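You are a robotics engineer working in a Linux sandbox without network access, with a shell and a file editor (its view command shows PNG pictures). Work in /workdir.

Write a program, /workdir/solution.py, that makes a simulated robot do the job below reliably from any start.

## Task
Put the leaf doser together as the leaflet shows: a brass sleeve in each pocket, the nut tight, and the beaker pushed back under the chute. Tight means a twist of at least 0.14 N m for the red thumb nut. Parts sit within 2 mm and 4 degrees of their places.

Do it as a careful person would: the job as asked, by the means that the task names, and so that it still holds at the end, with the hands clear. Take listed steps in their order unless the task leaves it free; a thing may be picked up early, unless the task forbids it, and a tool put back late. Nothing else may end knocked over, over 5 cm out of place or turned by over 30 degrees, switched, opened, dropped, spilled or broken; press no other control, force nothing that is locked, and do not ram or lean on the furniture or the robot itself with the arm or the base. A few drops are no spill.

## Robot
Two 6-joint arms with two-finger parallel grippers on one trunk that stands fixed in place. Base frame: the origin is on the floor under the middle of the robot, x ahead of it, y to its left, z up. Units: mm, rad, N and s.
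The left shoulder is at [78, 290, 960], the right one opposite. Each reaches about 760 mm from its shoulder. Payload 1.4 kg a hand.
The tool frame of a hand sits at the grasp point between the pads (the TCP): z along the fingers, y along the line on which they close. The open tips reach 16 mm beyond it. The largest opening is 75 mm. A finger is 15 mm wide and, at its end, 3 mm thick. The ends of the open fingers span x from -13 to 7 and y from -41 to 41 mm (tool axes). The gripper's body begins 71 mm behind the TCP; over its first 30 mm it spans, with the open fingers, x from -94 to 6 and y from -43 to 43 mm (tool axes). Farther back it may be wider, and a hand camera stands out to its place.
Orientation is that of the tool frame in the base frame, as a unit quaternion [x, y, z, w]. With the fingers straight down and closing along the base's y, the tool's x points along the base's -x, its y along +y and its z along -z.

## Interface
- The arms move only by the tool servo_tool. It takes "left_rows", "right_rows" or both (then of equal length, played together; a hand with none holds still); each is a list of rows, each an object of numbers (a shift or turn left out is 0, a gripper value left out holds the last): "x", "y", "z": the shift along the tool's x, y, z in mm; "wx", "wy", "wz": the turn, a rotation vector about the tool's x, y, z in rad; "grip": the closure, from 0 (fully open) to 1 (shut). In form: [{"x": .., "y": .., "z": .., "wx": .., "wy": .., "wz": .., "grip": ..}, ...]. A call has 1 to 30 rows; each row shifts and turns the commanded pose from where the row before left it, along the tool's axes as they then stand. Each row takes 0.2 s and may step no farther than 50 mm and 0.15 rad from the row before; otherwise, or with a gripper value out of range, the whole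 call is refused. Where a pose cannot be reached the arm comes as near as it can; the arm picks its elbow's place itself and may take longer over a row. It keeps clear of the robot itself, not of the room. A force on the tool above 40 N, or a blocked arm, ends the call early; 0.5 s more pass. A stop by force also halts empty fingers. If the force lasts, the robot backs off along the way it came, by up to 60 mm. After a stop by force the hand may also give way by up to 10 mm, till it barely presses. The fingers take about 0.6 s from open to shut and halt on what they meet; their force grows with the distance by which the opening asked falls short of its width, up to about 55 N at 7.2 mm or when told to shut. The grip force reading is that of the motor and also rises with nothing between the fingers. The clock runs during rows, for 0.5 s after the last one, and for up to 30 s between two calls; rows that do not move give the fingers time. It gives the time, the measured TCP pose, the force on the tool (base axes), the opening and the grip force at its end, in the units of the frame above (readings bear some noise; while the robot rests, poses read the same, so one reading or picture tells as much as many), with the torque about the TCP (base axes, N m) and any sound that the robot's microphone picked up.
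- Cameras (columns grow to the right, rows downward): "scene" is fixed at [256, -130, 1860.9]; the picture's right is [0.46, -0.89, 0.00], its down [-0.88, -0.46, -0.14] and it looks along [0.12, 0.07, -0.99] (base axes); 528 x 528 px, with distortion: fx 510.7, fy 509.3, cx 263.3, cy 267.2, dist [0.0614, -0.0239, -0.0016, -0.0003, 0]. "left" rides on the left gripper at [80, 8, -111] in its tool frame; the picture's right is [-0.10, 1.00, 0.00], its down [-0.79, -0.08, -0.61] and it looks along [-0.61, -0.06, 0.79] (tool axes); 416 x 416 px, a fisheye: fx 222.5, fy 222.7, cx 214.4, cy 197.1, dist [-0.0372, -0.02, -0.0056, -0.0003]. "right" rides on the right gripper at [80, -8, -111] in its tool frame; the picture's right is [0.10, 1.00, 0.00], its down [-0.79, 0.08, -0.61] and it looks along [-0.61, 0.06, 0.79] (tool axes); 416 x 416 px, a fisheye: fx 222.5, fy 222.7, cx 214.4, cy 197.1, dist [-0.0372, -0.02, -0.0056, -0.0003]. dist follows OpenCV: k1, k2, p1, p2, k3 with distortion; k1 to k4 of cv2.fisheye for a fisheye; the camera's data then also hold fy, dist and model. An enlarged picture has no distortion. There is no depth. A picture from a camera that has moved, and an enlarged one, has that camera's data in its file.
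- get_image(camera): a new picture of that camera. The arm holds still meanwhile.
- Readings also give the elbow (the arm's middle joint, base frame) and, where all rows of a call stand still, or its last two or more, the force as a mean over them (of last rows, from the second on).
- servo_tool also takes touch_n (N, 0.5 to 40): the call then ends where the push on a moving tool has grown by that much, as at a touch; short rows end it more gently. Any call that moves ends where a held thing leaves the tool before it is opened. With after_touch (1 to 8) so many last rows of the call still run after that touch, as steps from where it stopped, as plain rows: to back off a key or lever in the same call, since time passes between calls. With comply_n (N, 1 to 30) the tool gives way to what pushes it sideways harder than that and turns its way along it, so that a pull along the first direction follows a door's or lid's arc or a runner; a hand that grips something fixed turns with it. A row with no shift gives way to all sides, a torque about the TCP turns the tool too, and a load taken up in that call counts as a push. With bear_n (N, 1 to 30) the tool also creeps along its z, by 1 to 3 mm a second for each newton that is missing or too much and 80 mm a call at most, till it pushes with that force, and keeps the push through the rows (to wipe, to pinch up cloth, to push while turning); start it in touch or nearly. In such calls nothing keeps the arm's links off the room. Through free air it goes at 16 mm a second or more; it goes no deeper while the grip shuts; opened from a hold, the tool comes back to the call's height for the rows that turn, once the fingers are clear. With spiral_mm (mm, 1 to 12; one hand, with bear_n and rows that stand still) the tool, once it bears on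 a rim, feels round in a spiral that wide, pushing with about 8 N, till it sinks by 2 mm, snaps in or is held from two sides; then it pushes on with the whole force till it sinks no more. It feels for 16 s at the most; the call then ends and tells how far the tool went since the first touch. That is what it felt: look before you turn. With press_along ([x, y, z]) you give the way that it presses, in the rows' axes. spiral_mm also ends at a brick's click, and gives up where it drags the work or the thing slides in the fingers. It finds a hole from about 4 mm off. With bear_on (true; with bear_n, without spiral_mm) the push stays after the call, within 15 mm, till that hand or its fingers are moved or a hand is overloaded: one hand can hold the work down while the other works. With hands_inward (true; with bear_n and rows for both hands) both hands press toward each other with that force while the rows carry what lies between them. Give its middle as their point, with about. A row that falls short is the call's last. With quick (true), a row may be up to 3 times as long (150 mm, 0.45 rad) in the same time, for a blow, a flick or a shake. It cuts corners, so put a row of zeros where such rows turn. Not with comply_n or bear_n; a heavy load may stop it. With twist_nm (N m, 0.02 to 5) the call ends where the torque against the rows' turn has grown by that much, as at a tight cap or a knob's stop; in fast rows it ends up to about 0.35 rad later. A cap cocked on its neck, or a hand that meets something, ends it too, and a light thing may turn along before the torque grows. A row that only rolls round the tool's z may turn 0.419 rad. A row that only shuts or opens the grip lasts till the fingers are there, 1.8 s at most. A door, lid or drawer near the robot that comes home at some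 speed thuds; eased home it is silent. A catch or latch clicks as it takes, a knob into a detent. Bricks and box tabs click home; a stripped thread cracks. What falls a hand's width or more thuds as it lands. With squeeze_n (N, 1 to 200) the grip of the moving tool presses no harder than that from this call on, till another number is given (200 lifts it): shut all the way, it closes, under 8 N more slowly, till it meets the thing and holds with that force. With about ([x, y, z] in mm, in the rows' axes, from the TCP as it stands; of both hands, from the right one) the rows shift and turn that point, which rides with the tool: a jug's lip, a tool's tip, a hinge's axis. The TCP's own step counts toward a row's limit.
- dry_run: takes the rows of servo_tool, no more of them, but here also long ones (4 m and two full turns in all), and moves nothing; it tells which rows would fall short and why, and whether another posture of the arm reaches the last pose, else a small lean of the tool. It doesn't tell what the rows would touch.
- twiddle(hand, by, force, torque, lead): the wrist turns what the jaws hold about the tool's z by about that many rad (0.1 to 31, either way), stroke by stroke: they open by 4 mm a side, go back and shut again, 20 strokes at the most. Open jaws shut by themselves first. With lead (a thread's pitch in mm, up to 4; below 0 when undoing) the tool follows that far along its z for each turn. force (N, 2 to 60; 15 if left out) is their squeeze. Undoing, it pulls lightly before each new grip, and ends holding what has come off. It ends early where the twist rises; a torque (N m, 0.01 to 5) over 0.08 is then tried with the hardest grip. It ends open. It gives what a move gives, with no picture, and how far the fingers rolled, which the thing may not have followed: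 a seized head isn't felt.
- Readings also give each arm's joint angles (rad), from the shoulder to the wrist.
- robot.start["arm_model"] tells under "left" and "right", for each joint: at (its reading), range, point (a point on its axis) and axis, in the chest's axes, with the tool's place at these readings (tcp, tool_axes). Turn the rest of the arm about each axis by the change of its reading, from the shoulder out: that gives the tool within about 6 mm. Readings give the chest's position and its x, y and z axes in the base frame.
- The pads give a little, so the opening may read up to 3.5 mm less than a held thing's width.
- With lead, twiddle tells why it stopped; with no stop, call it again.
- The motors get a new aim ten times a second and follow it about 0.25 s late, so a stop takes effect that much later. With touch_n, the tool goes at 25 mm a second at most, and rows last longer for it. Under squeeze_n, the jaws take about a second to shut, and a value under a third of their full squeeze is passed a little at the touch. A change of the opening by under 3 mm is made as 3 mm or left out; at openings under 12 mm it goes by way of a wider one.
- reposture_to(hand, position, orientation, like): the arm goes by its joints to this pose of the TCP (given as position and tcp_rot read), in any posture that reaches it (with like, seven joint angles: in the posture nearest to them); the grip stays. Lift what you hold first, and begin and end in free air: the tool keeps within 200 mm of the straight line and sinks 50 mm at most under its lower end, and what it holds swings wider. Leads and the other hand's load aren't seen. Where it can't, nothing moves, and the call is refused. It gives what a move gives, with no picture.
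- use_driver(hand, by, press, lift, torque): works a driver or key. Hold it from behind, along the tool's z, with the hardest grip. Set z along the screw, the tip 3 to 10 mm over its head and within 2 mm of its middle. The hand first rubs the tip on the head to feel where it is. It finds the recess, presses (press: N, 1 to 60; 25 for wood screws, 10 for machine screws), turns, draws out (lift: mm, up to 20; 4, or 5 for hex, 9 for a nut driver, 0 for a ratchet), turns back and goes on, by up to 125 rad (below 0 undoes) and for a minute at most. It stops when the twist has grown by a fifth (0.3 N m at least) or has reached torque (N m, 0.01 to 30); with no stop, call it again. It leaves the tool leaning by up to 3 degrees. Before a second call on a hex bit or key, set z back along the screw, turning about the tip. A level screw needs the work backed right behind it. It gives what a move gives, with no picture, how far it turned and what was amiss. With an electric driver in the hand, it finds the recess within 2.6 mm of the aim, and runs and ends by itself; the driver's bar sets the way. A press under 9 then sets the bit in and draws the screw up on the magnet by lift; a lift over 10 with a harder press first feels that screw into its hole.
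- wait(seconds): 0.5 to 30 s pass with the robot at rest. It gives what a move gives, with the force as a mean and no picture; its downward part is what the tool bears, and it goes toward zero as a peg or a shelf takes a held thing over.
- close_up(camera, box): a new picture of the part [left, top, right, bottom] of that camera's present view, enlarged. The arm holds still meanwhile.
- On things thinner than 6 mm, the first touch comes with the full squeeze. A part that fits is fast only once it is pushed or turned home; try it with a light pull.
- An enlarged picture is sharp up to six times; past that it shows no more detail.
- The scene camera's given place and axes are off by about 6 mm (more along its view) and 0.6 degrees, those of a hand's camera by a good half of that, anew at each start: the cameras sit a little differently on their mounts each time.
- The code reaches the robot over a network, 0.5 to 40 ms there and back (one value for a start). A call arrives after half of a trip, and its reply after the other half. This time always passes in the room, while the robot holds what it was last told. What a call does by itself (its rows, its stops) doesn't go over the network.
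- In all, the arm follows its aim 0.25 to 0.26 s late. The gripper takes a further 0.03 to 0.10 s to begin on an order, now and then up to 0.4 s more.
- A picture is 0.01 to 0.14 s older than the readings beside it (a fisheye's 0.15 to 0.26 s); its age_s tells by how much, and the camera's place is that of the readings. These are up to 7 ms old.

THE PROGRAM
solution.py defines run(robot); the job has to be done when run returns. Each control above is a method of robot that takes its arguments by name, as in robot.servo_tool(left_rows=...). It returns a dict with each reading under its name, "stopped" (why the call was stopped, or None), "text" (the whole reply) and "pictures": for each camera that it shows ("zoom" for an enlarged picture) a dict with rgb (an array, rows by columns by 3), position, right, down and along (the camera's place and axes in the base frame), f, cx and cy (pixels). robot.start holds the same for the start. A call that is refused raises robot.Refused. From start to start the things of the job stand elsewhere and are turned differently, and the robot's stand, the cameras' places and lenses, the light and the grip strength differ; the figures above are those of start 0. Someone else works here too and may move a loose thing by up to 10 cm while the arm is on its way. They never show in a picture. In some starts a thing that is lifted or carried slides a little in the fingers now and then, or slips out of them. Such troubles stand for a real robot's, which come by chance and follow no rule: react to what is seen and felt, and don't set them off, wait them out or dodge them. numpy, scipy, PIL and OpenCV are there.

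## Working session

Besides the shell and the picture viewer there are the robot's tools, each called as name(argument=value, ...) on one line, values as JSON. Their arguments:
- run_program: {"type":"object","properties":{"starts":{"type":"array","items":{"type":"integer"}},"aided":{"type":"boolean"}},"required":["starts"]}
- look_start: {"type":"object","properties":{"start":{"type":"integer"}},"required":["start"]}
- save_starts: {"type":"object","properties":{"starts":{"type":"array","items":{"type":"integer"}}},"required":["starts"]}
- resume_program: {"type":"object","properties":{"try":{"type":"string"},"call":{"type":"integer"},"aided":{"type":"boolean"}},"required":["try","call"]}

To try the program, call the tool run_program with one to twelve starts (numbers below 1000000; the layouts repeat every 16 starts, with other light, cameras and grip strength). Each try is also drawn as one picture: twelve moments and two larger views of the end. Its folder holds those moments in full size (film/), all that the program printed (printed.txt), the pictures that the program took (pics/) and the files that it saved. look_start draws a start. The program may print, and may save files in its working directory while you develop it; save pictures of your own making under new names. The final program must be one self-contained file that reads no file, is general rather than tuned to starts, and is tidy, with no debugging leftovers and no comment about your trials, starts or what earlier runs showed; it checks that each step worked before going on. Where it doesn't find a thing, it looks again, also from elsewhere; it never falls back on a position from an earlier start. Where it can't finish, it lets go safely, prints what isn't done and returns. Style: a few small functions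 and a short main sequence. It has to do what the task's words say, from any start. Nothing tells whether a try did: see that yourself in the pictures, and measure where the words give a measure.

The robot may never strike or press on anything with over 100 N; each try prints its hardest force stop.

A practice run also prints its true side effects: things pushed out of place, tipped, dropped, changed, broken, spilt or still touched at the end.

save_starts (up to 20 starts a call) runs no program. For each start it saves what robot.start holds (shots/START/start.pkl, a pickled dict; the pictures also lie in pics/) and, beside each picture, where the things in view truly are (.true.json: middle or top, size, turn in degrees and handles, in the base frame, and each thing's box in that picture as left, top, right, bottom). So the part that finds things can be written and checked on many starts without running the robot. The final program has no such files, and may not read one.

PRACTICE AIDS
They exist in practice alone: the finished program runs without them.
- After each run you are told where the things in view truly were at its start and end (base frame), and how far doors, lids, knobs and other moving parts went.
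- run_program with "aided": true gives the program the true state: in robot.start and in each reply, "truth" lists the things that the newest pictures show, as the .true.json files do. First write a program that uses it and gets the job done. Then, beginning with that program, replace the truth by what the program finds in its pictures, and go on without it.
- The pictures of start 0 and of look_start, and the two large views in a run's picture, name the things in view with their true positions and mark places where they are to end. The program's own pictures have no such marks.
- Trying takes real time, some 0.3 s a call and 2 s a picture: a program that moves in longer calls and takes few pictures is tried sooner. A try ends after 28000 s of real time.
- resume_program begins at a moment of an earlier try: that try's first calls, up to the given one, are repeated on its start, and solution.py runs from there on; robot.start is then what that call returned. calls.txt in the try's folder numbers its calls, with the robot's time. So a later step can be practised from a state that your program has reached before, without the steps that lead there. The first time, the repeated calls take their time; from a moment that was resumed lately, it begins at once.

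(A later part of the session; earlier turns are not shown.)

```bash
cd /workdir; cat src/f_plan.py src/g_cell.py
```

```text
# ---------------------------------------------------------------- planning

PAD = np.array([-1.5, 0, 8])
DOWN, HEADROOM, CRAMPED = spin(Y, np.pi), 24, 20
# Where a part is held: x and y of the spot, the height of the fingers' lowest point, the width, the pitches (degrees).
HOLDS = {
    'sleeve': [(0, 0, 13, 29.8, range(-130, 131, 10))],
    'chute': [(0, 0, 27.5, 36, range(-130, 131, 10))],
    'wheel': [(0, 0, 32, 24, range(0, 61, 6))],
    'cover': [(PITCH_CIRCLE, 0, 15, 40, range(0, 61, 6))],
    'nut': [(0, 0, 19, 30.4, range(-130, 131, 10)), (-6, 0, -9, 30, range(128, 145, 2))],
    'hopper': [(0, y, 98, 3, range(-54, 55, 6)) for y in (39.2, -39.2)] + [(0, y, 102, 3, [58]) for y in (39.2, -39.2)]
              + [(0, 0, 14, 31.4, [*range(-120, -59, 10), *range(80, 121, 10)])],
    'lid': [(0, 0, 14, 18, range(-30, 76, 5))],
    'beaker': [(0, 0, 24, 43, range(-130, 131, 10))],
}
# A fallen part may also be pinched by its two ends, this far from its axis.
END_HOLDS = {'sleeve': 8, 'chute': 7, 'nut': 7, 'beaker': 14}
# How far above its seat a part is clear of the doser, where the close fit begins, and where it is let go.
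DEPTHS = {'chute': (39, 33, 13), 'wheel': (55, 43, 0), 'sleeve': (30, 30, 19), 'cover': (25, 12, 0), 'nut': (5, 5, 0.5),
          'hopper': (16, 16, 3), 'lid': (7, 7, 0), 'beaker': (8, 8, 0)}


def symmetries(kind):
    turns = spin(Z, angles({'cover': 1, 'wheel': 5}.get(kind, 36)))
    return np.concatenate([turns, turns @ end_for_end(kind)]) if kind == 'sleeve' else turns


def grasps(kind):
    """The tool's poses on a part, the gap at which to come, and how awkward each is at the seat."""
    found = []
    for x, y, foot, width, pitches in HOLDS[kind]:
        for pitch, yaw in product(np.radians(pitches), {'cover': angles(36), 'wheel': angles(35)[:7]}.get(kind, [0])):
            z = foot + 7.7 * abs(np.cos(pitch)) + 7.1 * abs(np.sin(pitch))
            T = shift(x, y, z) @ spin(Z, yaw) @ spin(Y, -pitch) @ DOWN @ shift(*-PAD)
            awkward = 0.6 * (pitch - (1 if kind == 'beaker' else 0.3)) ** 2 + 3 * max(0, pitch - 1)
            found.append((T, min(width + 22, FULL_GAP), awkward + (foot > HOLDS[kind][0][2])))
    for side, up in product((1, -1), (0, 7)) if kind in END_HOLDS else ():
        half = SHAPES[kind].middle[Z]
        T = shift(z=half) @ spin(X, side * TURN / 4) @ shift(-up, 0, -END_HOLDS[kind]) @ shift(*-PAD)
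        found.append((T, 2 * half + 20, np.inf))
    return [np.array(column) for column in zip(*found)]


def way_back(kind, T):
    """The line along which the hand comes to a part and leaves it."""
    return -BACK_OFF * T[..., :3, Z] if kind == 'hopper' else np.zeros_like(T[..., :3, Z]) + (0, 0, BACK_OFF)


def effort(arm, tools, gaps, backs, things, leeway=0):
    """What it costs to work at each tool pose and to come there from tool + back; infinite where it can't be done."""
    costs, k = np.zeros(len(tools)), np.arange(len(tools))
    gaps, backs = gaps + costs, backs + costs[:, None]
    for share in (0, 1, 0.4):
        q = arm.joints_for(shift(*share * backs[k].T) @ tools[k])
        k, q = k[slack(q) > 0.03 - leeway / 100], q[slack(q) > 0.03 - leeway / 100]
        room = arm.clearances(q, gaps[k], things)
        costs[k] += np.exp(-slack(q) / 0.12) + CRAMPED * (slack(q) < 0.07) + 0.05 * q[:, 0] ** 2
        costs[k] += 0.01 * np.exp(-room.clip(0) / 6) @ (1 + arm.radii) + CRAMPED * (room.min(1) < 0)
        k = k[(room + 0.2 * arm.radii).min(1) > -leeway]
    return np.where(np.isin(np.arange(len(tools)), k), costs, np.inf)


def options(arms, kind, poses, things, lift=0):
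    """For each arm and grasp, the least effort over poses that are alike, and which pose that is."""
    holds, gaps, _ = grasps(kind)
    tools = (poses[:, None] @ holds).reshape(-1, 4, 4)
    backs = way_back(kind, tools) if not lift else lift * UP
    costs = np.array([effort(arm, tools, np.tile(gaps, len(poses)), backs, things) for arm in arms])
    costs = costs.reshape(len(arms), len(poses), -1)
    return costs.min(1), costs.argmin(1)


def at_rest(arms, part, pose, things):
    return options(arms, part.kind, pose @ symmetries(part.kind), things + [Thing(part.kind, pose)])


def in_the_way(arms, bench, part):
    """The loose neighbour without which the part could be gripped."""
    for other in sorted(bench.parts, key=lambda other: norm(other.middle - part.middle))[1:5]:
        rest = [thing for thing in bench.things(part) if thing is not other]
        if not other.mounted and np.isfinite(at_rest(arms, part, part.pose, rest)[0].min()):
            return other
    raise Trouble(f'no way to grip the {part.kind}')


def stages(arms, bench, part):
    """Poses in which the part can be set down in between, on free and level places."""
    spots, radius = bench.spots(30), part.shape.radius
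    level = [bench.level(spots + offset) == spots[:, Z] for offset in (spin(Z, angles(12)) @ shift(radius + 20))[:, :3, 3]]
    room = np.min([thing.distance(spots + 12 * UP) for thing in bench.things(part) if thing.kind not in TOPS], 0)
    faults = 1000 * ~np.all(level, 0) + 2 * (abs(spots[:, Y] - bench.pose[Y, 3]) - 460).clip(0) + 10 * (radius + 25 - room).clip(0) - room.clip(0, 120)
    best = {np.argmin(faults + abs(norm(spots[:, :2] - (60, 300 * arm.side), axis=1) - reach))
            for arm, reach in product(arms, (280, 400, 520))}
    return np.array([shift(*spots[k]) @ T for k in best for T in rests(part.kind) if tilt(T) < 2.2])


def plan(arms, bench, wanted, seats, mishaps):
    """The first leg of the easiest way to a seat: what to take, with which arm, tool pose and gap, and where to set it
    down if not there. The more mishaps there have been, the more the choice varies."""
    free = np.isfinite(at_rest(arms, wanted, wanted.pose, bench.things(wanted))[0].min())
    part = wanted if free else in_the_way(arms, bench, wanted)
    kind, others, (clear, _, release) = part.kind, bench.things(part), DEPTHS[part.kind]
    holds, gaps, awkward = grasps(kind)
    start, which = at_rest(arms, part, part.pose, others)
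    start += RANDOM.uniform(0, 1.5 * max(0, mishaps - 1), start.shape)
    goal = options(arms, kind, shift(z=release) @ seats, others, clear - release + HEADROOM)[0] if free else np.inf
    first, stage = start + goal + awkward, None
    if first.min() > 2 * CRAMPED:
        places = stages(arms, bench, part)
        middle = np.array([at_rest(arms, part, T, others)[0] for T in places])
        last = (middle + goal + awkward).min((1, 2)) if free else 1e5 / norm(places[:, :3, 3] - wanted.middle, axis=1) ** 2
        last = np.minimum(last, [2 + ((one + middle).min((1, 2)) + last).min() for one in middle])
        best = np.argmin((start + middle).min((1, 2)) + last)
        if (start + middle[best]).min() + last[best] + CRAMPED / 2 < first.min():
            first, stage = start + middle[best], places[best]
    if not np.isfinite(first.min()):
        raise Trouble(f'no way to take the {kind}')
    a, g = np.unravel_index(first.argmin(), first.shape)
    part.pose = part.pose @ symmetries(kind)[which[a, g]]
    return part, arms[a], holds[g], gaps[g], stage
# --------------------------------------------------------------- surveying

FIXED = spread(.2, .2, .2, .001, .001, .001)
AHEAD = np.array([535, 0, BOARD_TOP])
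SWEEP = [*product((-60, 140), (-150, 150, -400, 400), [0]), (0, 0, DECK_TOP)]


def scene_view(robot, camera, points):
    """One sharp picture of the part of the scene that holds the points."""
    lens = robot.start['pictures']['scene']
    size, points = np.array(lens['rgb'].shape[1::-1]), carry(inv(camera), points)
    u, side = raw_pixels(lens, points), int(300 * lens['f'] / np.median(norm(points, axis=1)))
    u = u[(u > 0).all(1) & (u < size).all(1)]
    corners = np.clip(u.min(0) + np.unique((u - u.min(0)) // (side - 6), axis=0) * (side - 6) - 3, 0, size - side)
    boxes = [(0, 0, *size)] + [(*corner, *corner + side) for corner in corners]
    whole, *tiles = (robot.close_up(camera='scene', box=[int(n) for n in box])['pictures']['zoom'] for box in boxes)
    return View(mosaic(whole, tiles))


def work_space(pose):
    return carry(pose, list(product(range(-180, 261, 20), range(-500, 501, 20), (0, 100))))


def find_bench(wide, sharper):
    """The bench with its leaflet, from a wide sight and a sharper view of the work space; also that view, with its
    camera placed so as to agree with the bench."""
    shape, corners = SHAPES['stand and board'], np.array(list(product((-65, 65), (-70, 70), [0])))
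    guesses = shift(*(AHEAD + corners).T)[:, None] @ spin(Z, np.linspace(-.2, .2, 9))
    pose = locate(wide, shape, guesses.reshape(-1, 4, 4))
    view = sharper(work_space(pose))
    C = fit([view], shape, inv(wide.camera) @ pose, spread(12, 12, 10, .012, .012, .03) + wide.doubt, wide.covers)[0]
    if agreement(view, shape, C, wide.covers) < 0.3:
        raise Trouble('the stand is not in sight')
    seen = wide.camera @ C
    bench = Bench(shift(*seen[:2, 3], BOARD_TOP) @ spin(Z, np.arctan2(seen[Y, X], seen[X, X])))
    sight = Sight(view, bench.pose @ inv(C), wide.covers)
    guesses = bench.pose @ shift(230, 0, -BOARD) @ spin(Z, np.linspace(-.7, .7, 29))
    bench.fixtures.append(Thing('leaflet', locate(sight, SHAPES['leaflet'], guesses)))
    return bench, sight


def viewpoint(arm, things, spot, distance, avoid=()):
    """A posture from which the hand camera looks down on a spot, unlike those to avoid."""
    q = RANDOM.uniform((-1.2, -0.6, 0.8, -0.3, -1, -1), (1.2, 1.2, 2.4, 1.4, 1, 1), (4000, 6))
    cameras = arm.tool_at(q) @ arm.mount
    rays = spot - cameras[:, :3, 3]
    away = norm(rays, axis=1)
    sideways = norm(rays / away[:, None] - cameras[:, :3, :3] @ (0, -0.3, 0.95), axis=1)
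    costs = 5 * sideways ** 2 + 4 * np.log(away / distance) ** 2 + rays[:, Z] / away
    costs += sum(np.exp(-norm(q - other, axis=1) ** 2) for other in avoid)
    q = q[np.argsort(costs)[:200]]
    return q[np.argmax(arm.clearances(q, FULL_GAP, things).min(1) > 45)]


def calibrate(arm, bench):
    """Looks at the stand from several postures to learn the arm's errors afresh."""
    target, postures = Thing('stand and board', bench.pose), []
    arm.doubt = ERROR_DOUBT.copy()
    for distance in (420, 300, 300):
        postures.append(viewpoint(arm, bench.things(), bench.stand.middle, distance, postures))
        arm.travel(postures[-1], bench.things())
        if not arm.measure([arm.look(bench.stand.points, 30)], target, FIXED, bench.things()):
            print(f'the {arm.name} camera did not make out the stand')
    arm.park(bench.things())


class Cell:
    """The robot at its bench."""

    def __init__(self, robot):
        self.robot, self.arms, self.postures, self.mishaps = robot, [], [], 0
        self.bench, self.camera = None, camera_pose(robot.start['pictures']['scene'])
        self.arms += [Arm(robot, name, self.arms) for name in SIDES]

    @contextmanager
    def clear_view(self, things):
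        """Keeps the arms out of the scene camera's way; an arm ducks where that looks over its shoulder."""
        ducking = [arm for arm in self.arms if self.camera[X, 3] < -250 and self.camera[Y, 3] * arm.side > 400]
        for arm in self.arms:
            arm.park(things)
        try:
            for arm in ducking:
                arm.follow([arm.mirrored(DUCKED)])
            yield
        finally:
            for arm in ducking:
                arm.follow([arm.mirrored(PARKED)])

    def bench_from_afar(self):
        with self.clear_view([]):
            size = self.robot.start['pictures']['scene']['rgb'].shape[1::-1]
            whole = View(self.robot.close_up(camera='scene', box=[0, 0, *size])['pictures']['zoom'])
            self.bench, sight = find_bench(Sight(whole, self.camera), lambda points: scene_view(self.robot, self.camera, points))
        self.camera = sight.camera
        return sight

    def bench_from_hand(self, arm):
        headroom = [Thing('table', shift(*AHEAD + 200 * UP))]
        self.postures.append(viewpoint(arm, headroom, AHEAD, 560, self.postures))
        arm.travel(self.postures[-1], headroom)
        wide = arm.sight(arm.look(AHEAD, 400), slop=12)
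        self.bench, sight = find_bench(wide, lambda points: wide.view)
        return sight

    def get_ready(self):
        """Finds the bench, with a hand camera if the scene camera has failed, and all that is on it."""
        for arm in self.arms:
            arm.follow([arm.mirrored(READY)], FULL_GAP)
            arm.find_fingers()
            arm.park([])
        sight = self.bench_from_hand(self.arms[self.mishaps % 2]) if self.mishaps % 3 else self.bench_from_afar()
        self.bench.update(sight)
        for arm in self.arms:
            calibrate(arm, self.bench)
        for spot in carry(self.bench.pose, SWEEP):
            if self.bench.missing():
                self.inspect(spot, 170)

    def survey(self):
        """Takes stock anew, of the parts and of the arms' errors."""
        with self.clear_view(self.bench.things()):
            self.bench.update(Sight(scene_view(self.robot, self.camera, work_space(self.bench.pose)), self.camera))
        for arm in self.arms:
            calibrate(arm, self.bench)

    def inspect(self, spot, radius, target=None):
        """Looks at a spot with the nearer hand's camera, from a new side each time; gives the parts found."""
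        arm = min(self.arms, key=lambda arm: abs(spot[Y] - 300 * arm.side))
        self.postures.append(viewpoint(arm, self.bench.things(), spot, 2.1 * radius, self.postures))
        try:
            arm.travel(self.postures[-1], self.bench.things(), FULL_GAP)
        except Trouble as trouble:
            print(f'looking: {trouble}')
            return []
        return self.bench.update(arm.sight(arm.look(spot, radius)), target)

    def find(self, kind):
        """A loose part of this kind that has just been seen from close by."""
        bench, self.postures = self.bench, []
        sweep = carry(bench.pose, SWEEP)
        for spot in [None, *sweep, None, *sweep, None]:
            for part in sorted(bench.loose(kind), key=lambda part: abs(np.sin(tilt(part.pose))) + part.middle[X] / 1000):
                found = [other for other in self.inspect(part.middle, 125, part) if other.kind == kind]
                if found:
                    return found[0]
            self.survey() if spot is None else self.inspect(spot, 170)
        raise Hopeless(f'the {kind} is nowhere to be seen')
```

```bash
cd /workdir; cat src/h_job.py src/i_main.py; cat dev/hook.py dev/x_job.py
```

```text
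# ----------------------------------------------------------------- the job

NUT_SEAT, STROKE = 154.8, 1.22
# What each part goes onto, and where it then sits on that.
SEATS = {
    'chute': ('stand', [shift(-PITCH_CIRCLE, 0, DECK_TOP - 39)]),
    'wheel': ('stand', [shift(z=DECK_TOP)]),
    'sleeve': ('wheel', POCKETS),
    'cover': ('stand', [shift(z=142.4)]),
    'nut': ('stand', [shift(z=NUT_SEAT + 7.3)]),
    'hopper': ('cover', [shift(PITCH_CIRCLE, 0, 12)]),
    'lid': ('hopper', [shift(z=107.9)]),
    'beaker': ('stand', [shift(-97, 0, BASE_TOP)]),
}


def host_of(bench, kind):
    return next(thing for thing in bench.things() if thing.kind == SEATS[kind][0])


def free_seats(bench, kind):
    """The poses on its host at which a part may end, all that look alike included."""
    host = host_of(bench, kind)
    taken = [part.pose[:3, 3] for part in bench.all(kind) if part.mounted]
    return np.concatenate([seat @ symmetries(kind) for seat in SEATS[kind][1]
                           if all(norm((host.pose @ seat)[:3, 3] - place) > 35 for place in taken)])


def is_reversed(sight, bench, part):
    """Whether the part, turned end for end, suits the picture better."""
    C, covers = inv(sight.camera) @ part.pose, sight.covered_by(bench.things(), part)
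    other = fit([sight.view], part.shape, C @ end_for_end(part.kind), spread(2, 2, 2, .05, .05, .05), covers)[0]
    return agreement(sight.view, part.shape, other, covers) > agreement(sight.view, part.shape, C, covers) + 0.03


def take(arm, bench, part, hold, gap):
    """Looks at the part from close by, grips it and lifts it."""
    goal = part.pose @ hold
    arm.travel(arm.joints_for(shift(*way_back(part.kind, goal)) @ goal), bench.things(), gap)
    view = arm.look(part.points, 12)
    if not arm.measure([view], part, bench.doubt(part, 4), bench.things()):
        raise Trouble(f'the {part.kind} is not where it was')
    if part.kind == 'nut' and abs(part.pose[Z, Z]) < 0.5 and is_reversed(arm.sight(view), bench, part):
        raise Trouble('the nut lies the other way round')
    goal = part.pose @ hold
    if not np.isfinite(effort(arm, goal[None], gap, way_back(part.kind, goal), bench.things(part), 2)[0]):
        raise Trouble(f'the {part.kind} cannot be gripped as planned')
    for _ in range(3):
        arm.approach(goal, way_back(part.kind, goal))
        if norm(between(arm.tool @ shift(*PAD), goal @ shift(*PAD))[:3]) < 2.2:
            break
    arm.grip(part, shift(y=-carry(inv(arm.tool) @ goal, PAD)[0, Y]) @ inv(arm.tool) @ part.pose, squeeze_n=200)
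    arm.lift()
    arm.measure_grasp([arm.look(carry(arm.tool @ arm.grasp, part.shape.points), 12)], bench.things())


def easiest(arm, bench, poses, lift):
    """Of these poses of the held part, the index of the one that the arm reaches best from above."""
    costs = effort(arm, poses @ inv(arm.grasp), arm.gap + 8, lift * UP, bench.things(arm.held), 2)
    if not np.isfinite(costs.min()):
        raise Trouble(f'the {arm.held.kind} cannot be put there as it is held')
    return costs.argmin()


def set_down(arm, bench, places):
    part = arm.held
    poses = np.concatenate([place @ symmetries(part.kind) for place in places])
    pose = poses[easiest(arm, bench, shift(z=4) @ poses, BACK_OFF)]
    arm.travel(arm.joints_for(shift(z=BACK_OFF) @ pose @ inv(arm.grasp)), bench.things())
    arm.approach(shift(z=10) @ pose @ inv(arm.grasp), (BACK_OFF - 10) * UP)
    arm.approach(shift(z=-4) @ pose @ inv(arm.grasp), BACK_OFF * UP, free=False)
    say('SET', (arm.tool @ arm.grasp - pose)[:3, 3])
    part.pose = pose
    arm.let_go()
    arm.shift_by(way_back(part.kind, arm.tool))


def look_at_fit(arm, bench, wide=False):
    """Measures the held part and its host; gives how far the part is from its seat."""
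    part, host = arm.held, host_of(bench, arm.held.kind)
    part.pose = arm.tool @ arm.grasp
    views = [arm.look(np.vstack([part.points, carry(host.pose @ part.seat, part.shape.points)]), 12)]
    if wide:
        views.insert(0, arm.look(bench.stand.points[bench.stand.shape.points[:, Z] > 95]))
    arm.measure_grasp(views[::-1], bench.things())
    if wide or host is bench.stand:
        arm.measure(views, bench.stand, FIXED, bench.things())
    if host is not bench.stand:
        arm.measure(views, host, host.doubt(0.3, 0.2, 0.003, 0.05 if host.kind == 'wheel' else 0.005), bench.things())
    part.pose = arm.tool @ arm.grasp
    return part.middle - carry(host.pose @ part.seat, part.shape.middle)[0]


def come_to(arm, bench, height, aside=(0, 0), free=True):
    """Lowers the held part to a height above its seat."""
    part = arm.held
    goal = shift(*aside, height) @ host_of(bench, part.kind).pose @ part.seat @ inv(arm.grasp)
    arm.approach(goal, min(DEPTHS[part.kind][0] + BACK_OFF - height, BACK_OFF) * UP, free)


def carry_over(arm, bench):
    """Carries the held part over the free seat that the arm reaches best, and anew if it has turned in the fingers."""
    part, host = arm.held, host_of(bench, arm.held.kind)
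    seats, (clear, _, release) = free_seats(bench, part.kind), DEPTHS[part.kind]
    for _ in range(3):
        grasp = arm.grasp
        seat = seats[easiest(arm, bench, shift(z=release + 4) @ host.pose @ seats, clear - release - 8 + HEADROOM)]
        arm.travel(arm.line(shift(z=clear) @ host.pose @ seat @ inv(grasp), BACK_OFF * UP)[-1], bench.things())
        part.seat = seat
        come_to(arm, bench, clear + 14)
        say('HIGH', look_at_fit(arm, bench, wide=True))
        if norm(between(grasp, arm.grasp)[3:]) < 0.12:
            break


def insert(arm, bench):
    """Feels the held part into its seat and lets go."""
    part, (_, entry, release) = arm.held, DEPTHS[arm.held.kind]
    for attempt in range(12):
        come_to(arm, bench, entry + 7)
        if not attempt:
            say('HOVER', look_at_fit(arm, bench))
        aside = 0.7 * np.sqrt(max(attempt - 1, 0)) * spin(Z, 2.4 * attempt)[:2, X]
        come_to(arm, bench, max(entry - 9, release - 3), aside, free=False)
        offset = look_at_fit(arm, bench)
        say('PROBE', offset)
        if not max(entry - 4, release + 2) < offset[Z] < entry + 11:
            break
    if offset[Z] > max(entry - 4, release + 2):
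        raise Trouble(f'the {part.kind} does not go in')
    if offset[Z] > release + 2:
        arm.shift_by((release - 4 - offset[Z]) * UP)
        say('DOWN', arm.reply[arm.name + '_contact_force'])
    arm.let_go()
    arm.shift_by(way_back(part.kind, arm.tool))


def is_seated(arm, bench, part, across, up):
    """Whether a part that has been let go is where it should be; if not, it is placed where it was last seen."""
    host, seat, postures = host_of(bench, part.kind), Thing(part.kind, part.pose), [arm.q]
    others, pose = bench.things(part), None
    for count in range(4):
        if count:
            postures.append(viewpoint(arm, bench.things(), seat.middle, 220, postures))
            with suppress(Trouble):
                arm.travel(postures[-1], bench.things(), FULL_GAP)
        views, seen = [arm.look(seat.points, 35)], Thing(part.kind, seat.pose)
        arm.measure(views, Thing(host.kind, host.pose), FIXED, bench.things(host))
        if arm.measure(views, seen, seen.doubt(2, 5, .03, .03), others):
            pose, off = seen.pose, seen.middle - seat.middle
            say('END', six(between(seat.pose, pose)))
            if norm(off[:2]) < across and off[Z] < up and tilt(inv(seat.pose) @ pose) < 0.06:
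                return True
    part.pose, part.seen = seat.pose if pose is None else pose, pose is not None
    print(f'the {part.kind} is not in its place')
    return False


def nut_height(arm, bench, nut):
    """Measures how far the nut still is above its seat."""
    (cover,) = bench.all('cover')
    views = [arm.look(np.vstack([cover.points, nut.points]), 5)]
    arm.measure(views, Thing('cover', cover.pose), FIXED, bench.things(cover))
    if not arm.measure(views, nut, nut.doubt(.3, 2, .01, .01), bench.things(), 0.25):
        raise Trouble('the nut is not on its stud')
    height = nut.pose[Z, 3] - BOARD_TOP - NUT_SEAT
    nut.pose = bench.pose @ shift(z=NUT_SEAT + height)
    return height


def twist(arm, axis, squeeze):
    """Grips the nut, turns it by one stroke or till the fingers slip, and lets go; gives the torque against the turn."""
    try:
        arm.set_gap(0, squeeze_n=squeeze)
        arm.glide(arm.joints_for(axis @ spin(Z, np.linspace(0, -STROKE, 16)[1:]) @ inv(axis) @ arm.tool))
        return arm.reply[arm.name + '_torque'][Z]
    finally:
        arm.set_gap(46)


def tighten(arms, bench):
    """Turns the nut down and then, with a firmer grip each time, until it has twice resisted more than it must."""
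    (nut,), holds, yaws = bench.all('nut'), grasps('nut')[0], -angles(36)
    tools = (bench.pose @ shift(z=NUT_SEAT - 3.5) @ spin(Z, yaws) @ holds[:, None]).reshape(-1, 4, 4)
    costs = np.array([effort(arm, tools, 46, 14 * UP, bench.things(nut)) for arm in arms]).reshape(2, -1, 36)
    a, g, k = np.unravel_index(sum(np.roll(costs, -i, 2) for i in range(8)).argmin(), costs.shape)
    arm, free, seated = arms[a], [0.05], []

    def unwinding():
        return shift(z=-3.5) @ nut.pose @ spin(Z, yaws[k] - np.linspace(STROKE, 0, 10)) @ holds[g]
    nut.pose = bench.pose @ shift(z=nut.pose[Z, 3] - BOARD_TOP)
    arm.travel(arm.line(unwinding()[-1], 30 * UP)[-1], bench.things(), 46)
    height = nut_height(arm, bench, nut)
    arm.approach(unwinding()[-1], 30 * UP, free=False)
    for count in range(60):
        with suppress(Trouble):
            (seated if height < 1 else free).append(twist(arm, bench.pose, 30 + 10 * max(0, len(seated) - 4)))
        path = arm.joints_for(unwinding())
        arm.glide(path[norm(path - arm.q, axis=1).argmin():], gap=46)
        if count % 4 == 0 or height < 2.3:
            height = nut_height(arm, bench, nut)
        say('NUT', count, '%.2f' % height, free[-1], seated, carry(inv(nut.pose) @ arm.tool, PAD)[0])
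        if np.sum(seated - np.median(free) > (0.2 if len(seated) < 12 else 0.14)) >= 2 and height < 1:
            return arm.shift_by(BACK_OFF * UP)
    raise Trouble('the nut does not get tight')


def push_beaker(arms, bench):
    """Pushes the beaker along the base with the fingertips until it stands in its stop."""
    (beaker,), home = bench.all('beaker'), bench.pose @ shift(0.6 - PITCH_CIRCLE, 0, BASE_TOP)
    pushes = home @ spin(Z, np.linspace(-.3, .3, 7)) @ shift(-18, 0, 20)
    pushes = (pushes[:, None] @ spin(Y, -np.radians(range(50, 76, 5))) @ DOWN @ shift(5, 0, -14.3)).reshape(-1, 4, 4)

    def back():
        return (beaker.pose - home)[:3, 3] * (1, 1, 0) - 11 * home[:3, X]
    for _ in range(3):
        costs = np.array([effort(arm, pushes, 24, back(), bench.things(beaker)) for arm in arms])
        a, k = np.unravel_index((costs + 10 * (pushes[:, :3, Y] @ back() / norm(back())) ** 2).argmin(), costs.shape)
        arm, end = arms[a], pushes[k]
        say('push', a, k, costs.min())
        arm.travel(arm.joints_for(shift(*back() + 20 * UP) @ end), bench.things(), 24)
        views = [arm.look(beaker.points, 50)]
        arm.measure(views, bench.stand, FIXED, bench.things())
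        if not arm.measure(views, beaker, beaker.doubt(2, 0.3, .003, .01), bench.things()):
            break
        way = -back() / norm(back())
        arm.approach(shift(*back()) @ end, 20 * UP)
        arm.shift_by((end - arm.tool)[:3, 3] + 8 * way + 4 * UP)
        say('pushed', (arm.tool - end)[:3, 3], arm.reply[arm.name + '_contact_force'])
        arm.shift_by(20 * UP - 50 * way)
        beaker.pose = home
        if is_seated(arm, bench, beaker, 1.8, 3):
            return
        if not beaker.seen or norm(between(home, beaker.pose)[1:3]) > 7:
            break
    beaker.mounted = False
    raise Trouble('the beaker does not reach its stop')
def free_hand(cell, arm):
    """Backs off after a mishap and puts down what is still between the fingers."""
    with suppress(Trouble):
        if not arm.parked:
            arm.shift_by(30 * UP)
    if arm.held and arm.gap > 1.5:
        set_down(arm, cell.bench, stages(cell.arms, cell.bench, arm.held))
    elif arm.held:
        middle = carry(arm.tool, PAD)
        arm.held.pose = shift(*middle[0, :2], cell.bench.level(middle)[0])
        arm.let_go()


def mount(cell, kind):
    """Gets one part of this kind onto its seat, by way of the table where no single grip will do."""
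    bench, part = cell.bench, None
    for _ in range(6):
        host = host_of(bench, kind)
        part = part if part and part.seen else cell.find(kind)
        part, arm, hold, gap, stage = plan(cell.arms, bench, part, host.pose @ free_seats(bench, kind), cell.mishaps)
        take(arm, bench, part, hold, gap)
        if stage is not None:
            set_down(arm, bench, [stage])
            part.seen = False
            continue
        try:
            carry_over(arm, bench)
            insert(arm, bench)
        except Trouble as trouble:
            if part.seat is None or arm.held and arm.gap > 1.5:
                raise
            print(trouble)
            free_hand(cell, arm)
        part.pose = host.pose @ part.seat
        part.mounted = is_seated(arm, bench, part, 7, 2.5)
        if part.mounted:
            return
        cell.mishaps += 1
    raise Trouble(f'the {kind} does not get to its place')


def persist(cell, action):
    """Does a step; after a mishap it frees the hands and tries again."""
    cell.mishaps = 0
    while cell.mishaps < 10:
        try:
            for arm in cell.arms if cell.mishaps else ():
                free_hand(cell, arm)
            if cell.bench and cell.mishaps in (4, 7):
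                cell.survey()
            return action()
        except Trouble as trouble:
            print(trouble)
            cell.mishaps += 1
    raise Hopeless('that went wrong too often')


def steps(cell):
    """The leaflet's steps, by name."""
    def put(kind):
        return f'put the {kind} in place', lambda: mount(cell, kind)

    def push_back():
        if cell.bench.loose('beaker') or not cell.bench.all('beaker'):
            mount(cell, 'beaker')
        push_beaker(cell.arms, cell.bench)
    return [('find the bench', cell.get_ready), *map(put, ['chute', 'wheel', *['sleeve'] * 5, 'cover', 'nut']),
            ('tighten the nut', lambda: tighten(cell.arms, cell.bench)), *map(put, ['hopper', 'lid']),
            ('push the beaker back', push_back)]


def run(robot):
    cell = Cell(robot)
    left = steps(cell)
    try:
        while left:
            persist(cell, left[0][1])
            left.pop(0)
    except (Hopeless, robot.Refused) as reason:
        print(reason)
    for arm in cell.arms if cell.bench else ():
        with suppress(Trouble, robot.Refused):
            free_hand(cell, arm)
            arm.park(cell.bench.things())
    print('not done: ' + '; '.join(name for name, _ in left) if left else 'the doser is put together')
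import sys, pickle, os, time; sys.path.insert(0,'/workdir/dev')
np.set_printoptions(precision=1,suppress=True,linewidth=200)
cv2.setNumThreads(1)
class Spy:
    def __init__(s,robot): s.r=robot; s.start=robot.start; s.Refused=robot.Refused; s.n=0; s.log=[]
    def __getattr__(s,name):
        if name.startswith('__'): raise AttributeError(name)
        def f(**kw):
            r=getattr(s.r,name)(**kw); s.n+=1; DEV['n']=s.n
            s.log.append((s.n,name,kw,{k:v for k,v in r.items() if k not in('pictures','arm_model')}|{'cam':camera_pose(p) for p in r.get('pictures',{}).values()}))
            if r.get('stopped'): say('STOP',r['stopped'])
            return r
        return f
DEV=dict(n=0,k=0,out=[],t=time.process_time())
def say(*a):
    with open('log.txt','a') as f: print('%3d'%DEV['n'],*a,file=f)
def six(e): return np.r_[e[:3],np.degrees(e[3:])]
_fit,_agree=fit,agreement
def fit(views,shape,prior,doubt,covers=()):
    r=_fit(views,shape,prior,doubt,covers); DEV['fit']=(views,shape,prior,doubt,covers,r); return r
def shot(tag):
    views,shape,prior,doubt,covers,(C,H,q)=DEV['fit']; a=_agree(views[0],shape,C,covers); DEV['k']+=1
    say('  fit',tag,'%.2f'%a,six(between(prior,C)),'sd',six(np.sqrt(np.diag(doubt))),'->',six(np.sqrt(np.diag(inv(H+inv(doubt))))))
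    os.makedirs('fits',exist_ok=True); name='fits/%03d_%03d_%s'%(DEV['n'],DEV['k'],tag.replace(' ','_'))
    v=views[-1]; im=np.clip(v.rgb,0,255).astype(np.uint8).copy()
    for x,y in outline(v,shape,C,covers,200)[1]: cv2.circle(im,(int(x*16),int(y*16)),12,(0,255,0),-1,cv2.LINE_AA,4)
    cv2.putText(im,'%d %s %.2f'%(DEV['n'],tag,a),(4,18),0,.6,(255,255,0),2,cv2.LINE_AA); cv2.imwrite(name+'.jpg',im[...,::-1])
    names={id(s):k for k,s in SHAPES.items()}
    pickle.dump(dict(views=[dict(jpg=cv2.imencode('.png',np.clip(v.rgb,0,255).astype(np.uint8))[1],f=v.f,cx=v.centre[0],cy=v.centre[1]) for v in views],kind=names.get(id(shape),'fingers'),prior=prior,doubt=doubt,C=C,H=H,covers=[(names.get(id(s),'fingers'),T) for s,T in covers],**DEV.get('arm',{})),open(name+'.pkl','wb'))
def _wrap(name,tag):
    f=getattr(Arm,name)
    def g(self,*a,**k):
        DEV['arm']=dict(side=self.side,q=self.q,gap=self.gap,mount=self.mount,aim=self.aim,held=self.held and self.held.kind)
        t=tag(self,*a)
        try: return f(self,*a,**k)
        finally: shot(self.name[0]+' '+t)
    setattr(Arm,name,g)
_wrap('measure',lambda s,v,t,*a:t.kind[:6]); _wrap('measure_grasp',lambda s,*a:'held '+s.held.kind); _wrap('find_fingers',lambda s:'fingers')
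def freeze(obj,path):
    class P(pickle.Pickler):
        def persistent_id(s,o):
            if isinstance(o,Spy): return 'ROBOT'
            if isinstance(o,Shape): return next((k for k,v in SHAPES.items() if v is o),None)
            if isinstance(o,type) and o.__name__ in globals() and globals()[o.__name__] is o: return 'class '+o.__name__
            if isinstance(o,View): return 'view'
    P(open(path,'wb')).dump(obj)
def thaw(path,robot=None):
    class U(pickle.Unpickler):
        def persistent_load(s,k): return robot if k=='ROBOT' else None if k=='view' else globals()[k[6:]] if k.startswith('class ') else SHAPES[k]
    return U(open(path,'rb')).load()

_app=Arm.approach
def _approach(self,goal,back,free=True):
    _app(self,goal,back,free); say('  app',(self.tool-goal)[:3,3],'q',(self.q-self.joints_for(goal))*1000,'F',self.reply[self.name+'_contact_force'])
Arm.approach=_approach

def describe(p): return '%s %s tilt %.0f az %.0f'%(p.kind,p.middle.round(),np.degrees(tilt(p.pose)),np.degrees(np.arctan2(p.pose[1,2],p.pose[0,2])))
_update=Bench.update
def _upd(self,sight,target=None):
    t=time.process_time(); before=[(p.kind,p.pose,p.mounted,p is target) for p in self.parts]; r=_update(self,sight,target); DEV['k']+=1
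    sc={id(p):s for j in self.judged.values() for s,p in j}
    say('update %.0fs'%(time.process_time()-t),target and describe(target),'->','; '.join(describe(p)+' %.2f'%sc[id(p)] for p in r),'missing',[k for k in COUNTS if len(self.all(k))<COUNTS[k]]); self.judged=None
    os.makedirs('fits',exist_ok=True); name='fits/%03d_%03d_update'%(DEV['n'],DEV['k']); v=sight.view; im=np.clip(v.rgb,0,255).astype(np.uint8).copy()
    pickle.dump(dict(png=cv2.imencode('.png',im)[1],f=v.f,cx=v.centre[0],cy=v.centre[1],camera=sight.camera,covers=[T for s,T in sight.covers],before=before,bench=self.pose,leaflet=self.fixtures[-1].pose),open(name+'.pkl','wb'))
    for p in self.parts:
        for x,y in outline(v,p.shape,inv(sight.camera)@p.pose,(),120)[1]: cv2.circle(im,(int(x*16),int(y*16)),12,(0,255,0) if p in r else (0,255,255),-1,cv2.LINE_AA,4)
    cv2.putText(im,'%d'%DEV['n'],(4,18),0,.6,(255,255,0),2,cv2.LINE_AA); cv2.imwrite(name+'.jpg',im[...,::-1]); return r
Bench.update=_upd
_plan=plan
def plan(arms,bench,part,seats,m):
    t=time.process_time(); part,arm,hold,gap,stage=r=_plan(arms,bench,part,seats,m)
    say('plan',part.kind,arm.name,'pitch %.0f'%np.degrees(np.arccos(-hold[2,2])),'gap',gap,'stage',stage is not None and describe(Thing(part.kind,stage)),'%.0fs'%(time.process_time()-t)); return r
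_take=take
def take(arm,bench,part,hold,gap):
    _take(arm,bench,part,hold,gap); say('taken',arm.gap,six(between(hold,inv(arm.grasp))))
def print(*a,**k):
    import builtins
    builtins.print(*a,**k)
    if not k and DEV['n']: say('PRINT',*a)
def run(robot):
    robot=Spy(robot); cfg=eval(open('/workdir/dev/cfg.txt').read())
    try:
        if robot.start.get('time_s',1)>0:
            DEV['n']=robot.n=cfg['call']; folder='/workdir/runs/'+cfg['run']
            robot.start=pickle.load(open(folder+'/start.pkl','rb')); cell,done=thaw(folder+'/state%d.pkl'%cfg['call'],robot)
            for arm in cell.arms: arm.hand=make_hand(arm.side)
        else: cell,done=Cell(robot),0
        pickle.dump(robot.start,open('start.pkl','wb'))
        for name,action in steps(cell)[done:cfg['until']]:
            freeze((cell,done),'state%d.pkl'%robot.n); say('=====',name,done,'%.0f'%time.process_time()); done+=1
            persist(cell,action)
        freeze((cell,done),'state%d.pkl'%robot.n)
        for arm in cell.arms: free_hand(cell,arm); arm.park(cell.bench.things())
        print('DONE')
    finally:
        pickle.dump(robot.log,open('log.pkl','wb'))
```

```bash
cd /workdir; cp -r src dev/src_033; cat dev/ed.py; cat dev/t_bias.py | head -50; ls runs | tail -5; ls runs/033*; cat dev/cfg.txt
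```

```text
def sub(f,a,b):
    f='/workdir/src/'+[n for n in __import__('os').listdir('/workdir/src') if n.startswith(f+'_')][0]
    s=open(f).read(); assert s.count(a)==1,(f,a,s.count(a)); open(f,'w').write(s.replace(a,b))
import sys,glob,pickle,re
exec(open('/workdir/dev/sol.py').read()); np.set_printoptions(precision=2,suppress=True,linewidth=200); cv2.setNumThreads(1)
def views(d): return [View(dict(rgb=cv2.imdecode(v['jpg'],1),f=v['f'],cx=v['cx'],cy=v['cy'])) for v in d['views']]
def covers(d): return [(make_fingers(d['gap']) if k=='fingers' else SHAPES[k],T) for k,T in d['covers']]
def ends(kind,pat='03[13]_*'):
    for run in sorted(glob.glob('/workdir/runs/'+pat)):
        for l in open(run+'/log.txt'):
            m=re.match(r' *(\d+) END',l)
            if m:
                F=sorted(glob.glob(run+'/fits/%03d_*.pkl'%int(m[1])))
                if len(F)==2 and F[1].endswith(kind+'.pkl'): yield run[14:],[pickle.load(open(f,'rb')) for f in F]
if __name__=='__main__':
  for kind,seat in (('chute',(-40,0,73)),('wheel',(0,0,112)),('cover',(0,0,142.4)),('hopper',(40,0,12)),('lid',(0,0,107.9))):
    R=[]
    for run,(h,p) in ends(kind):
        sh=SHAPES[kind]; T=inv(h['C'])@p['C']; off=carry(T,sh.middle)[0]-seat-sh.middle; ray=carry(T,sh.middle)[0]-inv(h['C'])[:3,3]; d=norm(ray); u=ray[:2]/norm(ray[:2])
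        R.append([off[:2]@u,np.cross([*u,0],off)[2],off[2],off@ray/d,d,np.degrees(np.arcsin(-ray[2]/d)),np.degrees(T[:2,2]@u),np.degrees(np.arctan2(u[1],u[0]))])
    print(kind,len(R),'away,left,up,along,dist,elev,lean,az',np.median(R,0),'sd',np.std(R,0)[:4])
033_start900
033_start901
033_start905
033_start91
033_start919
runs/033_start72:
calls.txt
film
film.png
fits
log.pkl
log.txt
pics
printed.txt
solution.py
start.pkl
state0.pkl
state104.pkl
state124.pkl
state144.pkl
state163.pkl
state183.pkl
state204.pkl
state223.pkl
state37.pkl
state374.pkl
state394.pkl
state413.pkl
state442.pkl
state61.pkl
state84.pkl

runs/033_start81:
calls.txt
film
film.png
fits
log.pkl
log.txt
pics
printed.txt
solution.py
start.pkl
state0.pkl
state100.pkl
state121.pkl
state145.pkl
state164.pkl
state184.pkl
state207.pkl
state229.pkl
state36.pkl
state385.pkl
state407.pkl
state426.pkl
state457.pkl
state57.pkl
state79.pkl

runs/033_start90:
calls.txt
film
film.png
fits
log.pkl
log.txt
pics
printed.txt
solution.py
start.pkl
state0.pkl
state105.pkl
state125.pkl
state148.pkl
state168.pkl
state202.pkl
state249.pkl
state35.pkl
state61.pkl
state84.pkl

runs/033_start900:
calls.txt
film
film.png
fits
log.pkl
log.txt
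pics
printed.txt
solution.py
start.pkl
state0.pkl
state120.pkl
state142.pkl
state161.pkl
state196.pkl
state219.pkl
state242.pkl
state37.pkl
state398.pkl
state421.pkl
state440.pkl
state470.pkl
state57.pkl
state77.pkl
state99.pkl

runs/033_start901:
calls.txt
film
film.png
fits
log.pkl
log.txt
pics
printed.txt
solution.py
start.pkl
state0.pkl
state118.pkl
state144.pkl
state164.pkl
state183.pkl
state209.pkl
state247.pkl
state271.pkl
state291.pkl
state40.pkl
state442.pkl
state466.pkl
state485.pkl
state515.pkl
state98.pkl

runs/033_start905:
calls.txt
film
film.png
fits
log.pkl
log.txt
pics
printed.txt
solution.py
start.pkl
state0.pkl
state111.pkl
state130.pkl
state150.pkl
state178.pkl
state197.pkl
state219.pkl
state241.pkl
state263.pkl
state33.pkl
state414.pkl
state434.pkl
state475.pkl
state500.pkl
state87.pkl

runs/033_start91:
calls.txt
film
film.png
fits
log.pkl
log.txt
pics
printed.txt
solution.py
start.pkl
state0.pkl
state114.pkl
state134.pkl
state155.pkl
state192.pkl
state216.pkl
state236.pkl
state35.pkl
state400.pkl
state439.pkl
state458.pkl
state493.pkl
state55.pkl
state75.pkl
state95.pkl

runs/033_start919:
calls.txt
film
film.png
fits
log.pkl
log.txt
pics
printed.txt
solution.py
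start.pkl
state0.pkl
state107.pkl
state128.pkl
state150.pkl
state170.pkl
state191.pkl
state210.pkl
state234.pkl
state312.pkl
state35.pkl
state463.pkl
state484.pkl
state503.pkl
state528.pkl
state84.pkl
dict(run='',call=0,until=99)
```

```bash
cd /workdir; cat dev/t_dims.py dev/t_dims2.py dev/t_dims3.py dev/t_dims4.py | cut -c1-260
```

```text
__name__='x'; exec(open('/workdir/dev/t_bias.py').read())
def residuals(V,sh,C,cov,groups):
    pts,u,n=outline(V,sh,C,cov,1500); off,st=V.peaks(u,n,3); off,st=off[:,0],st[:,0]; depth=carry(C,pts)[:,2]
    out={}
    for name,(sel,dirn) in groups.items():
        k=sel(pts)&(st>.3)
        if k.sum()<3: continue
        d=dirn(pts[k]); g=((V.pixels(carry(C,pts[k]+.1*d))-u[k])*n[k]).sum(1)/.1; ok=abs(g)>.6*V.f/depth[k]
        if ok.sum()>2: out[name]=np.median(off[k][ok]/g[ok])
    return out
def radial(c): return lambda p: np.c_[(p[:,:2]-c)/norm(p[:,:2]-c,axis=1)[:,None],0*p[:,0]]
def r_(p,c=(0,0)): return norm(p[:,:2]-c,axis=1)
def mk_cover(r=62,t=12,hole=12.5,ri=16.6,ro=20):
    return Shape().plate(r,(0,t)).bore([(hole,t),(hole,0)],(0,0)).bore([(5.6,t),(5.6,0)],(PIN,0)).lathe([(ri,t),(ro,t),(ro,28),(ri,28)],(40,0))
def mk_hopper(R=40,r=15.7,z1=36.5,z2=73):
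    return Shape(2).lathe([(12.5,0),(14.4,0),(r,3),(r,z1),(R,z2),(R,115),(R-1.6,115),(R-1.6,z2+.5),(12.5,z1+.5)],smooth=(2,3,4,7,8))
def refit(d,sh,V):
    C=refine(V,sh,d['C'],d['C'],inv(spread(5,5,5,.03,.03,.03)),covers(d),((4,1),(3,1),(3,1)))[0]; return C,agreement(V[0],sh,C,covers(d))
def bias(Ch,Cp,sh,seat):
    T=inv(Ch)@Cp; off=carry(T,sh.middle)[0]-seat-sh.middle; ray=carry(T,sh.middle)[0]-inv(Ch)[:3,3]; u=ray[:2]/norm(ray[:2]); return off[:2]@u,off[2],np.degrees(T[:2,2]@u)
D=[(h,p,views(p)) for _,(h,p) in ends('cover')]
for kw in ({},dict(r=62.4),dict(t=12.4),dict(t=11.6),dict(ro=20.4),dict(ro=19.6),dict(ri=16.2),dict(hole=12.9),dict(r=62.4,t=12.3)):
    sh=mk_cover(**kw); R=[]
    for h,p,V in D: C,a=refit(p,sh,V); R.append([*bias(h['C'],C,sh,(0,0,142.4)),a*100])
    print('cover',kw,np.mean(R,0))
D=[(h,p,views(p)) for _,(h,p) in ends('hopper')]; cv=mk_cover(r=62.4); H=[refit(h,cv,V)[0] for h,p,V in D]
for kw in ({},dict(R=39.7),dict(R=39.7,r=15.5),dict(R=39.7,r=15.9),dict(R=39.7,z1=37.5),dict(R=39.7,z1=35.5),dict(R=39.7,z2=74),dict(R=39.7,z2=72)):
    sh=mk_hopper(**kw); R=[]
    for (h,p,V),Ch in zip(D,H): C,a=refit(p,sh,V); R.append([*bias(Ch,C,sh,(40,0,12)),a*100])
    print('hopper',kw,np.mean(R,0))
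__name__='x'; exec(open('/workdir/dev/t_bias.py').read())
def joint(V,items,C,cov,hide):
    # items: (shape,T in bench); one pose for all
    for it in range(4):
        J=[];r=[];w=[]
        for sh,T in items:
            cv=cov+[(s,C@U) for s,U in items+hide if s is not sh]
            pts,u,n=outline(V,sh,C@T,cv,600)
            if len(u)<5: continue
            pts=carry(T,pts); off,st=V.peaks(u,n,4 if it==0 else 2.5); k=np.argmax(st*np.exp(-.5*(off/2)**2),1); off,st=off[np.arange(len(k)),k],st[np.arange(len(k)),k]
            depth=carry(C,pts)[:,2:]; pull=np.c_[n*V.f,((V.centre-u)*n).sum(1)]/depth@C[:3,:3]
            J.append(np.c_[pull,np.cross(pts,pull)]); r.append(off); w.append(st/(1+(off/1.)**2))
        J,r,w=np.vstack(J),np.concatenate(r),np.concatenate(w)
        C=C@step(np.linalg.solve(J.T@(J*w[:,None]),J.T@(w*r)))
    return C
S=SHAPES; items=[(S['stand and board'],np.eye(4)),(S['cover'],shift(z=142.4)),(S['nut'],shift(z=154.8))]; hide=[(S['wheel'],shift(z=112)),(S['hopper'],shift(40,0,154.4))]
R=[];E={}
for run,(h,p) in ends('hopper'):
    V=views(p)[0]; cov=covers(p)[:1]; C=joint(V,items,h['C']@shift(z=-142.4),cov,hide)
    out=[]
    for d,seat in ((h,(0,0,142.4)),(p,(40,0,154.4))):
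        sh=S[d['kind']]; Cp=refine([V],sh,d['C'],d['C'],inv(spread(5,5,5,.03,.03,.03)),covers(d),((4,1),(3,1)))[0]
        T=inv(C)@Cp; off=carry(T,sh.middle)[0]-seat-sh.middle; ray=carry(T,sh.middle)[0]-inv(C)[:3,3]; u=ray[:2]/norm(ray[:2]); out+=[off[:2]@u,np.cross([*u,0],off)[2],off[2],np.degrees(T[:2,2]@u)]
    R.append(out)
    Ch=C@shift(40,0,154.4); pts,uu,n=outline(V,S['hopper'],Ch,cov+[(s,C@U) for s,U in items],2000); off,st=V.peaks(uu,n,4); off,st=off[:,0],st[:,0]
    rad=np.c_[pts[:,:2]/norm(pts[:,:2],axis=1)[:,None],0*pts[:,0]]; g=((V.pixels(carry(Ch,pts+.1*rad))-uu)*n).sum(1)/.1; gz=((V.pixels(carry(Ch,pts+(0,0,.1)))-uu)*n).sum(1)/.1
    side=np.sign(np.cross([*u,0],rad)[:,2]); aw=rad[:,:2]@u; r=norm(pts[:,:2],axis=1)
    for z0,z1 in ((16,35),(38,48),(48,60),(60,71),(76,90),(90,112)):
        v=[np.median((off/g)[k]) if k.sum()>1 else np.nan for s in (1,-1) for k in [(pts[:,2]>z0)&(pts[:,2]<z1)&(side==s)&(st>.3)]]; E.setdefault('dr %d-%d'%(z0,z1),[]).append(np.mean(v))
    for name,k in (('near rim out',(aw<-.8)&(r>39.5)),('near rim in',(aw<-.8)&(r<39)),('far rim out',(aw>.8)&(r>39.5)),('far rim in',(aw>.8)&(r<39))):
        k&=(pts[:,2]>114)&(st>.3); E.setdefault('dz '+name,[]).append(np.median((off/gz)[k]) if k.sum() else np.nan)
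print('cover away,left,up,lean | hopper ...\n',np.array(R),'\n',np.median(R,0))
for k,v in E.items(): print(k,'%.2f +- %.2f'%(np.nanmedian(v),np.nanstd(v)))
__name__='x'; exec(open('/workdir/dev/t_bias.py').read())
from scipy.optimize import minimize
def mk(R=40,r=15.7,z1=36.5,z2=73,H=115,w=1.6):
    return Shape(2).lathe([(12.5,0),(r-1.3,0),(r,3),(r,z1),(R,z2),(R,H),(R-w,H),(R-w,z2+.5),(12.5,z1+.5)],smooth=(2,3,4,7,8))
F=[f for f in sorted(glob.glob('/workdir/runs/03[13]_*/fits/*hopper.pkl'))]; D=[]
for f in F[::2]:
    d=pickle.load(open(f,'rb')); V=views(d)[:1]
    if agreement(V[0],SHAPES['hopper'],d['C'],covers(d))>.48: D.append((d,V))
print(len(D))
p=np.array([40,15.7,36.5,73,115,1.6]); Cs=[d['C'] for d,_ in D]
for it in range(4):
    sh=mk(*p); A=np.zeros((6,6)); b=np.zeros(6); ag=[]
    for i,(d,V) in enumerate(D):
        v=V[0]; C=Cs[i]=refine(V,sh,Cs[i],Cs[i],inv(spread(5,5,5,.03,.03,.03)),covers(d),((3,1),))[0]; ag.append(agreement(v,sh,C,covers(d)))
        pts,u,n=outline(v,sh,C,covers(d),800); off,st=v.peaks(u,n,3); k=np.argmax(st*np.exp(-.5*(off/1.5)**2),1); off,st=off[np.arange(len(k)),k],st[np.arange(len(k)),k]
        depth=carry(C,pts)[:,2:]; pull=np.c_[n*v.f,((v.centre-u)*n).sum(1)]/depth@C[:3,:3]; r=norm(pts[:,:2],axis=1); z=pts[:,2]
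        gr=(pull[:,:2]*pts[:,:2]).sum(1)/r; gz=pull[:,2]; t=np.clip((z-p[2])/(p[3]-p[2]),0,1); cone=(t>0)&(t<1); top=z>p[4]-.01
        G=np.c_[gr*t,gr*(1-t)*(r>13),gz*cone*(1-t),gz*cone*t,gz*top,-gr*(z>p[3])*(r<p[0]-.5)]
        J=np.c_[pull,np.cross(pts,pull)[:,:2]]; w=st/(1+off**2); W=w[:,None]
        K=np.linalg.solve(J.T@(J*W),J.T@(G*W)); Gp=G-J@K; A+=Gp.T@(Gp*W); b+=Gp.T@(w*off)
    free=[0,1,2,3,5]; dp=np.zeros(6); dp[free]=np.linalg.solve(A[np.ix_(free,free)],b[free]); print(p,'agree %.3f'%np.mean(ag)); p=p+1.5*dp
# generic shape refinement by finite differences of outline points
__name__='x'; exec(open('/workdir/dev/t_bias.py').read())
def cover(r,t,hole,ri,ro,H,pin,px): return Shape().plate(r,(0,t)).bore([(hole,t),(hole,0)],(0,0)).bore([(pin,t),(pin,0)],(PIN,0)).lathe([(ri,t),(ro,t),(ro,H),(ri,H)],(px,0))
def lid(r0,rp,zp,R,ze,zt,rk,H): return Shape().lathe([(0,0),(r0,0),(rp,2.5),(rp,zp),(R,zp),(R,ze),(R-1,zt),(rk,zt),(rk,H-1.8),(rk-1.3,H),(0,H)],smooth=(2,5,8))
def nut(rf,zf,rn,zh,rh,zt,H,hole): return Shape(1).lathe([(hole,0),(rf,0),(rf,zf),(rn,zf),(rn,zh),(rh,zh),(rh,zt),(hole,H)])
from scipy.spatial import cKDTree
def refit(kind,mk,p,free,stepn):
    D=[]
    for f in sorted(glob.glob('/workdir/runs/03[13]_*/fits/*%s.pkl'%kind))[::stepn]:
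        d=pickle.load(open(f,'rb')); V=views(d)[:1]
        if agreement(V[0],SHAPES[kind],d['C'],covers(d))>.45: D.append((d,V))
    p=np.array(p,float); Cs=[d['C'] for d,_ in D]; print(kind,len(D))
    for it in range(4):
        sh=mk(*p); alt=[mk(*(p+1e-4*np.eye(len(p))[j])) for j in free]; A=np.eye(len(free))*3; b=np.zeros(len(free)); ag=[]
        for i,(d,V) in enumerate(D):
            v=V[0]; C=Cs[i]=refine(V,sh,Cs[i],Cs[i],inv(spread(5,5,5,.03,.03,.03)),covers(d),((3,1),))[0]; ag.append(agreement(v,sh,C,covers(d)))
            pts,u,n=outline(v,sh,C,covers(d),800); off,st=v.peaks(u,n,3); k=np.argmax(st*np.exp(-.5*(off/1.5)**2),1); off,st=off[np.arange(len(k)),k],st[np.arange(len(k)),k]
            depth=carry(C,pts)[:,2:]; pull=np.c_[n*v.f,((v.centre-u)*n).sum(1)]/depth@C[:3,:3]; eye=inv(C)[:3,3]
            G=[]
            for s in alt:
                e=next(s.edges(eye)); dd=(e[cKDTree(e).query(pts)[1]]-pts)/1e-4; dd[norm(dd,axis=1)>5]=0; G.append((dd*pull).sum(1))
            G=np.array(G).T; J=np.c_[pull,np.cross(pts,pull)]; w=st/(1+off**2); W=w[:,None]
            K=np.linalg.solve(J.T@(J*W)+1e-3*np.eye(6),J.T@(G*W)); Gp=G-J@K; A+=Gp.T@(Gp*W); b+=Gp.T@(w*off)
        print(p,'agree %.3f'%np.mean(ag)); p[free]+=1.4*np.linalg.solve(A,b)
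refit('cover',cover,[62.001,12.001,12.501,16.601,20.001,28.001,5.601,40.001],[0,1,2,3,4,5,6],5)
refit('lid',lid,[34.4,36.7,7.1,41,9.5,10.7,9,28],[0,1,2,4,5,6,7],2)
refit('nut',nut,[15.01,3.01,8.8,19.02,15.2,31.01,32.01,4],[0,1,2,3,4,5,7],6)
```

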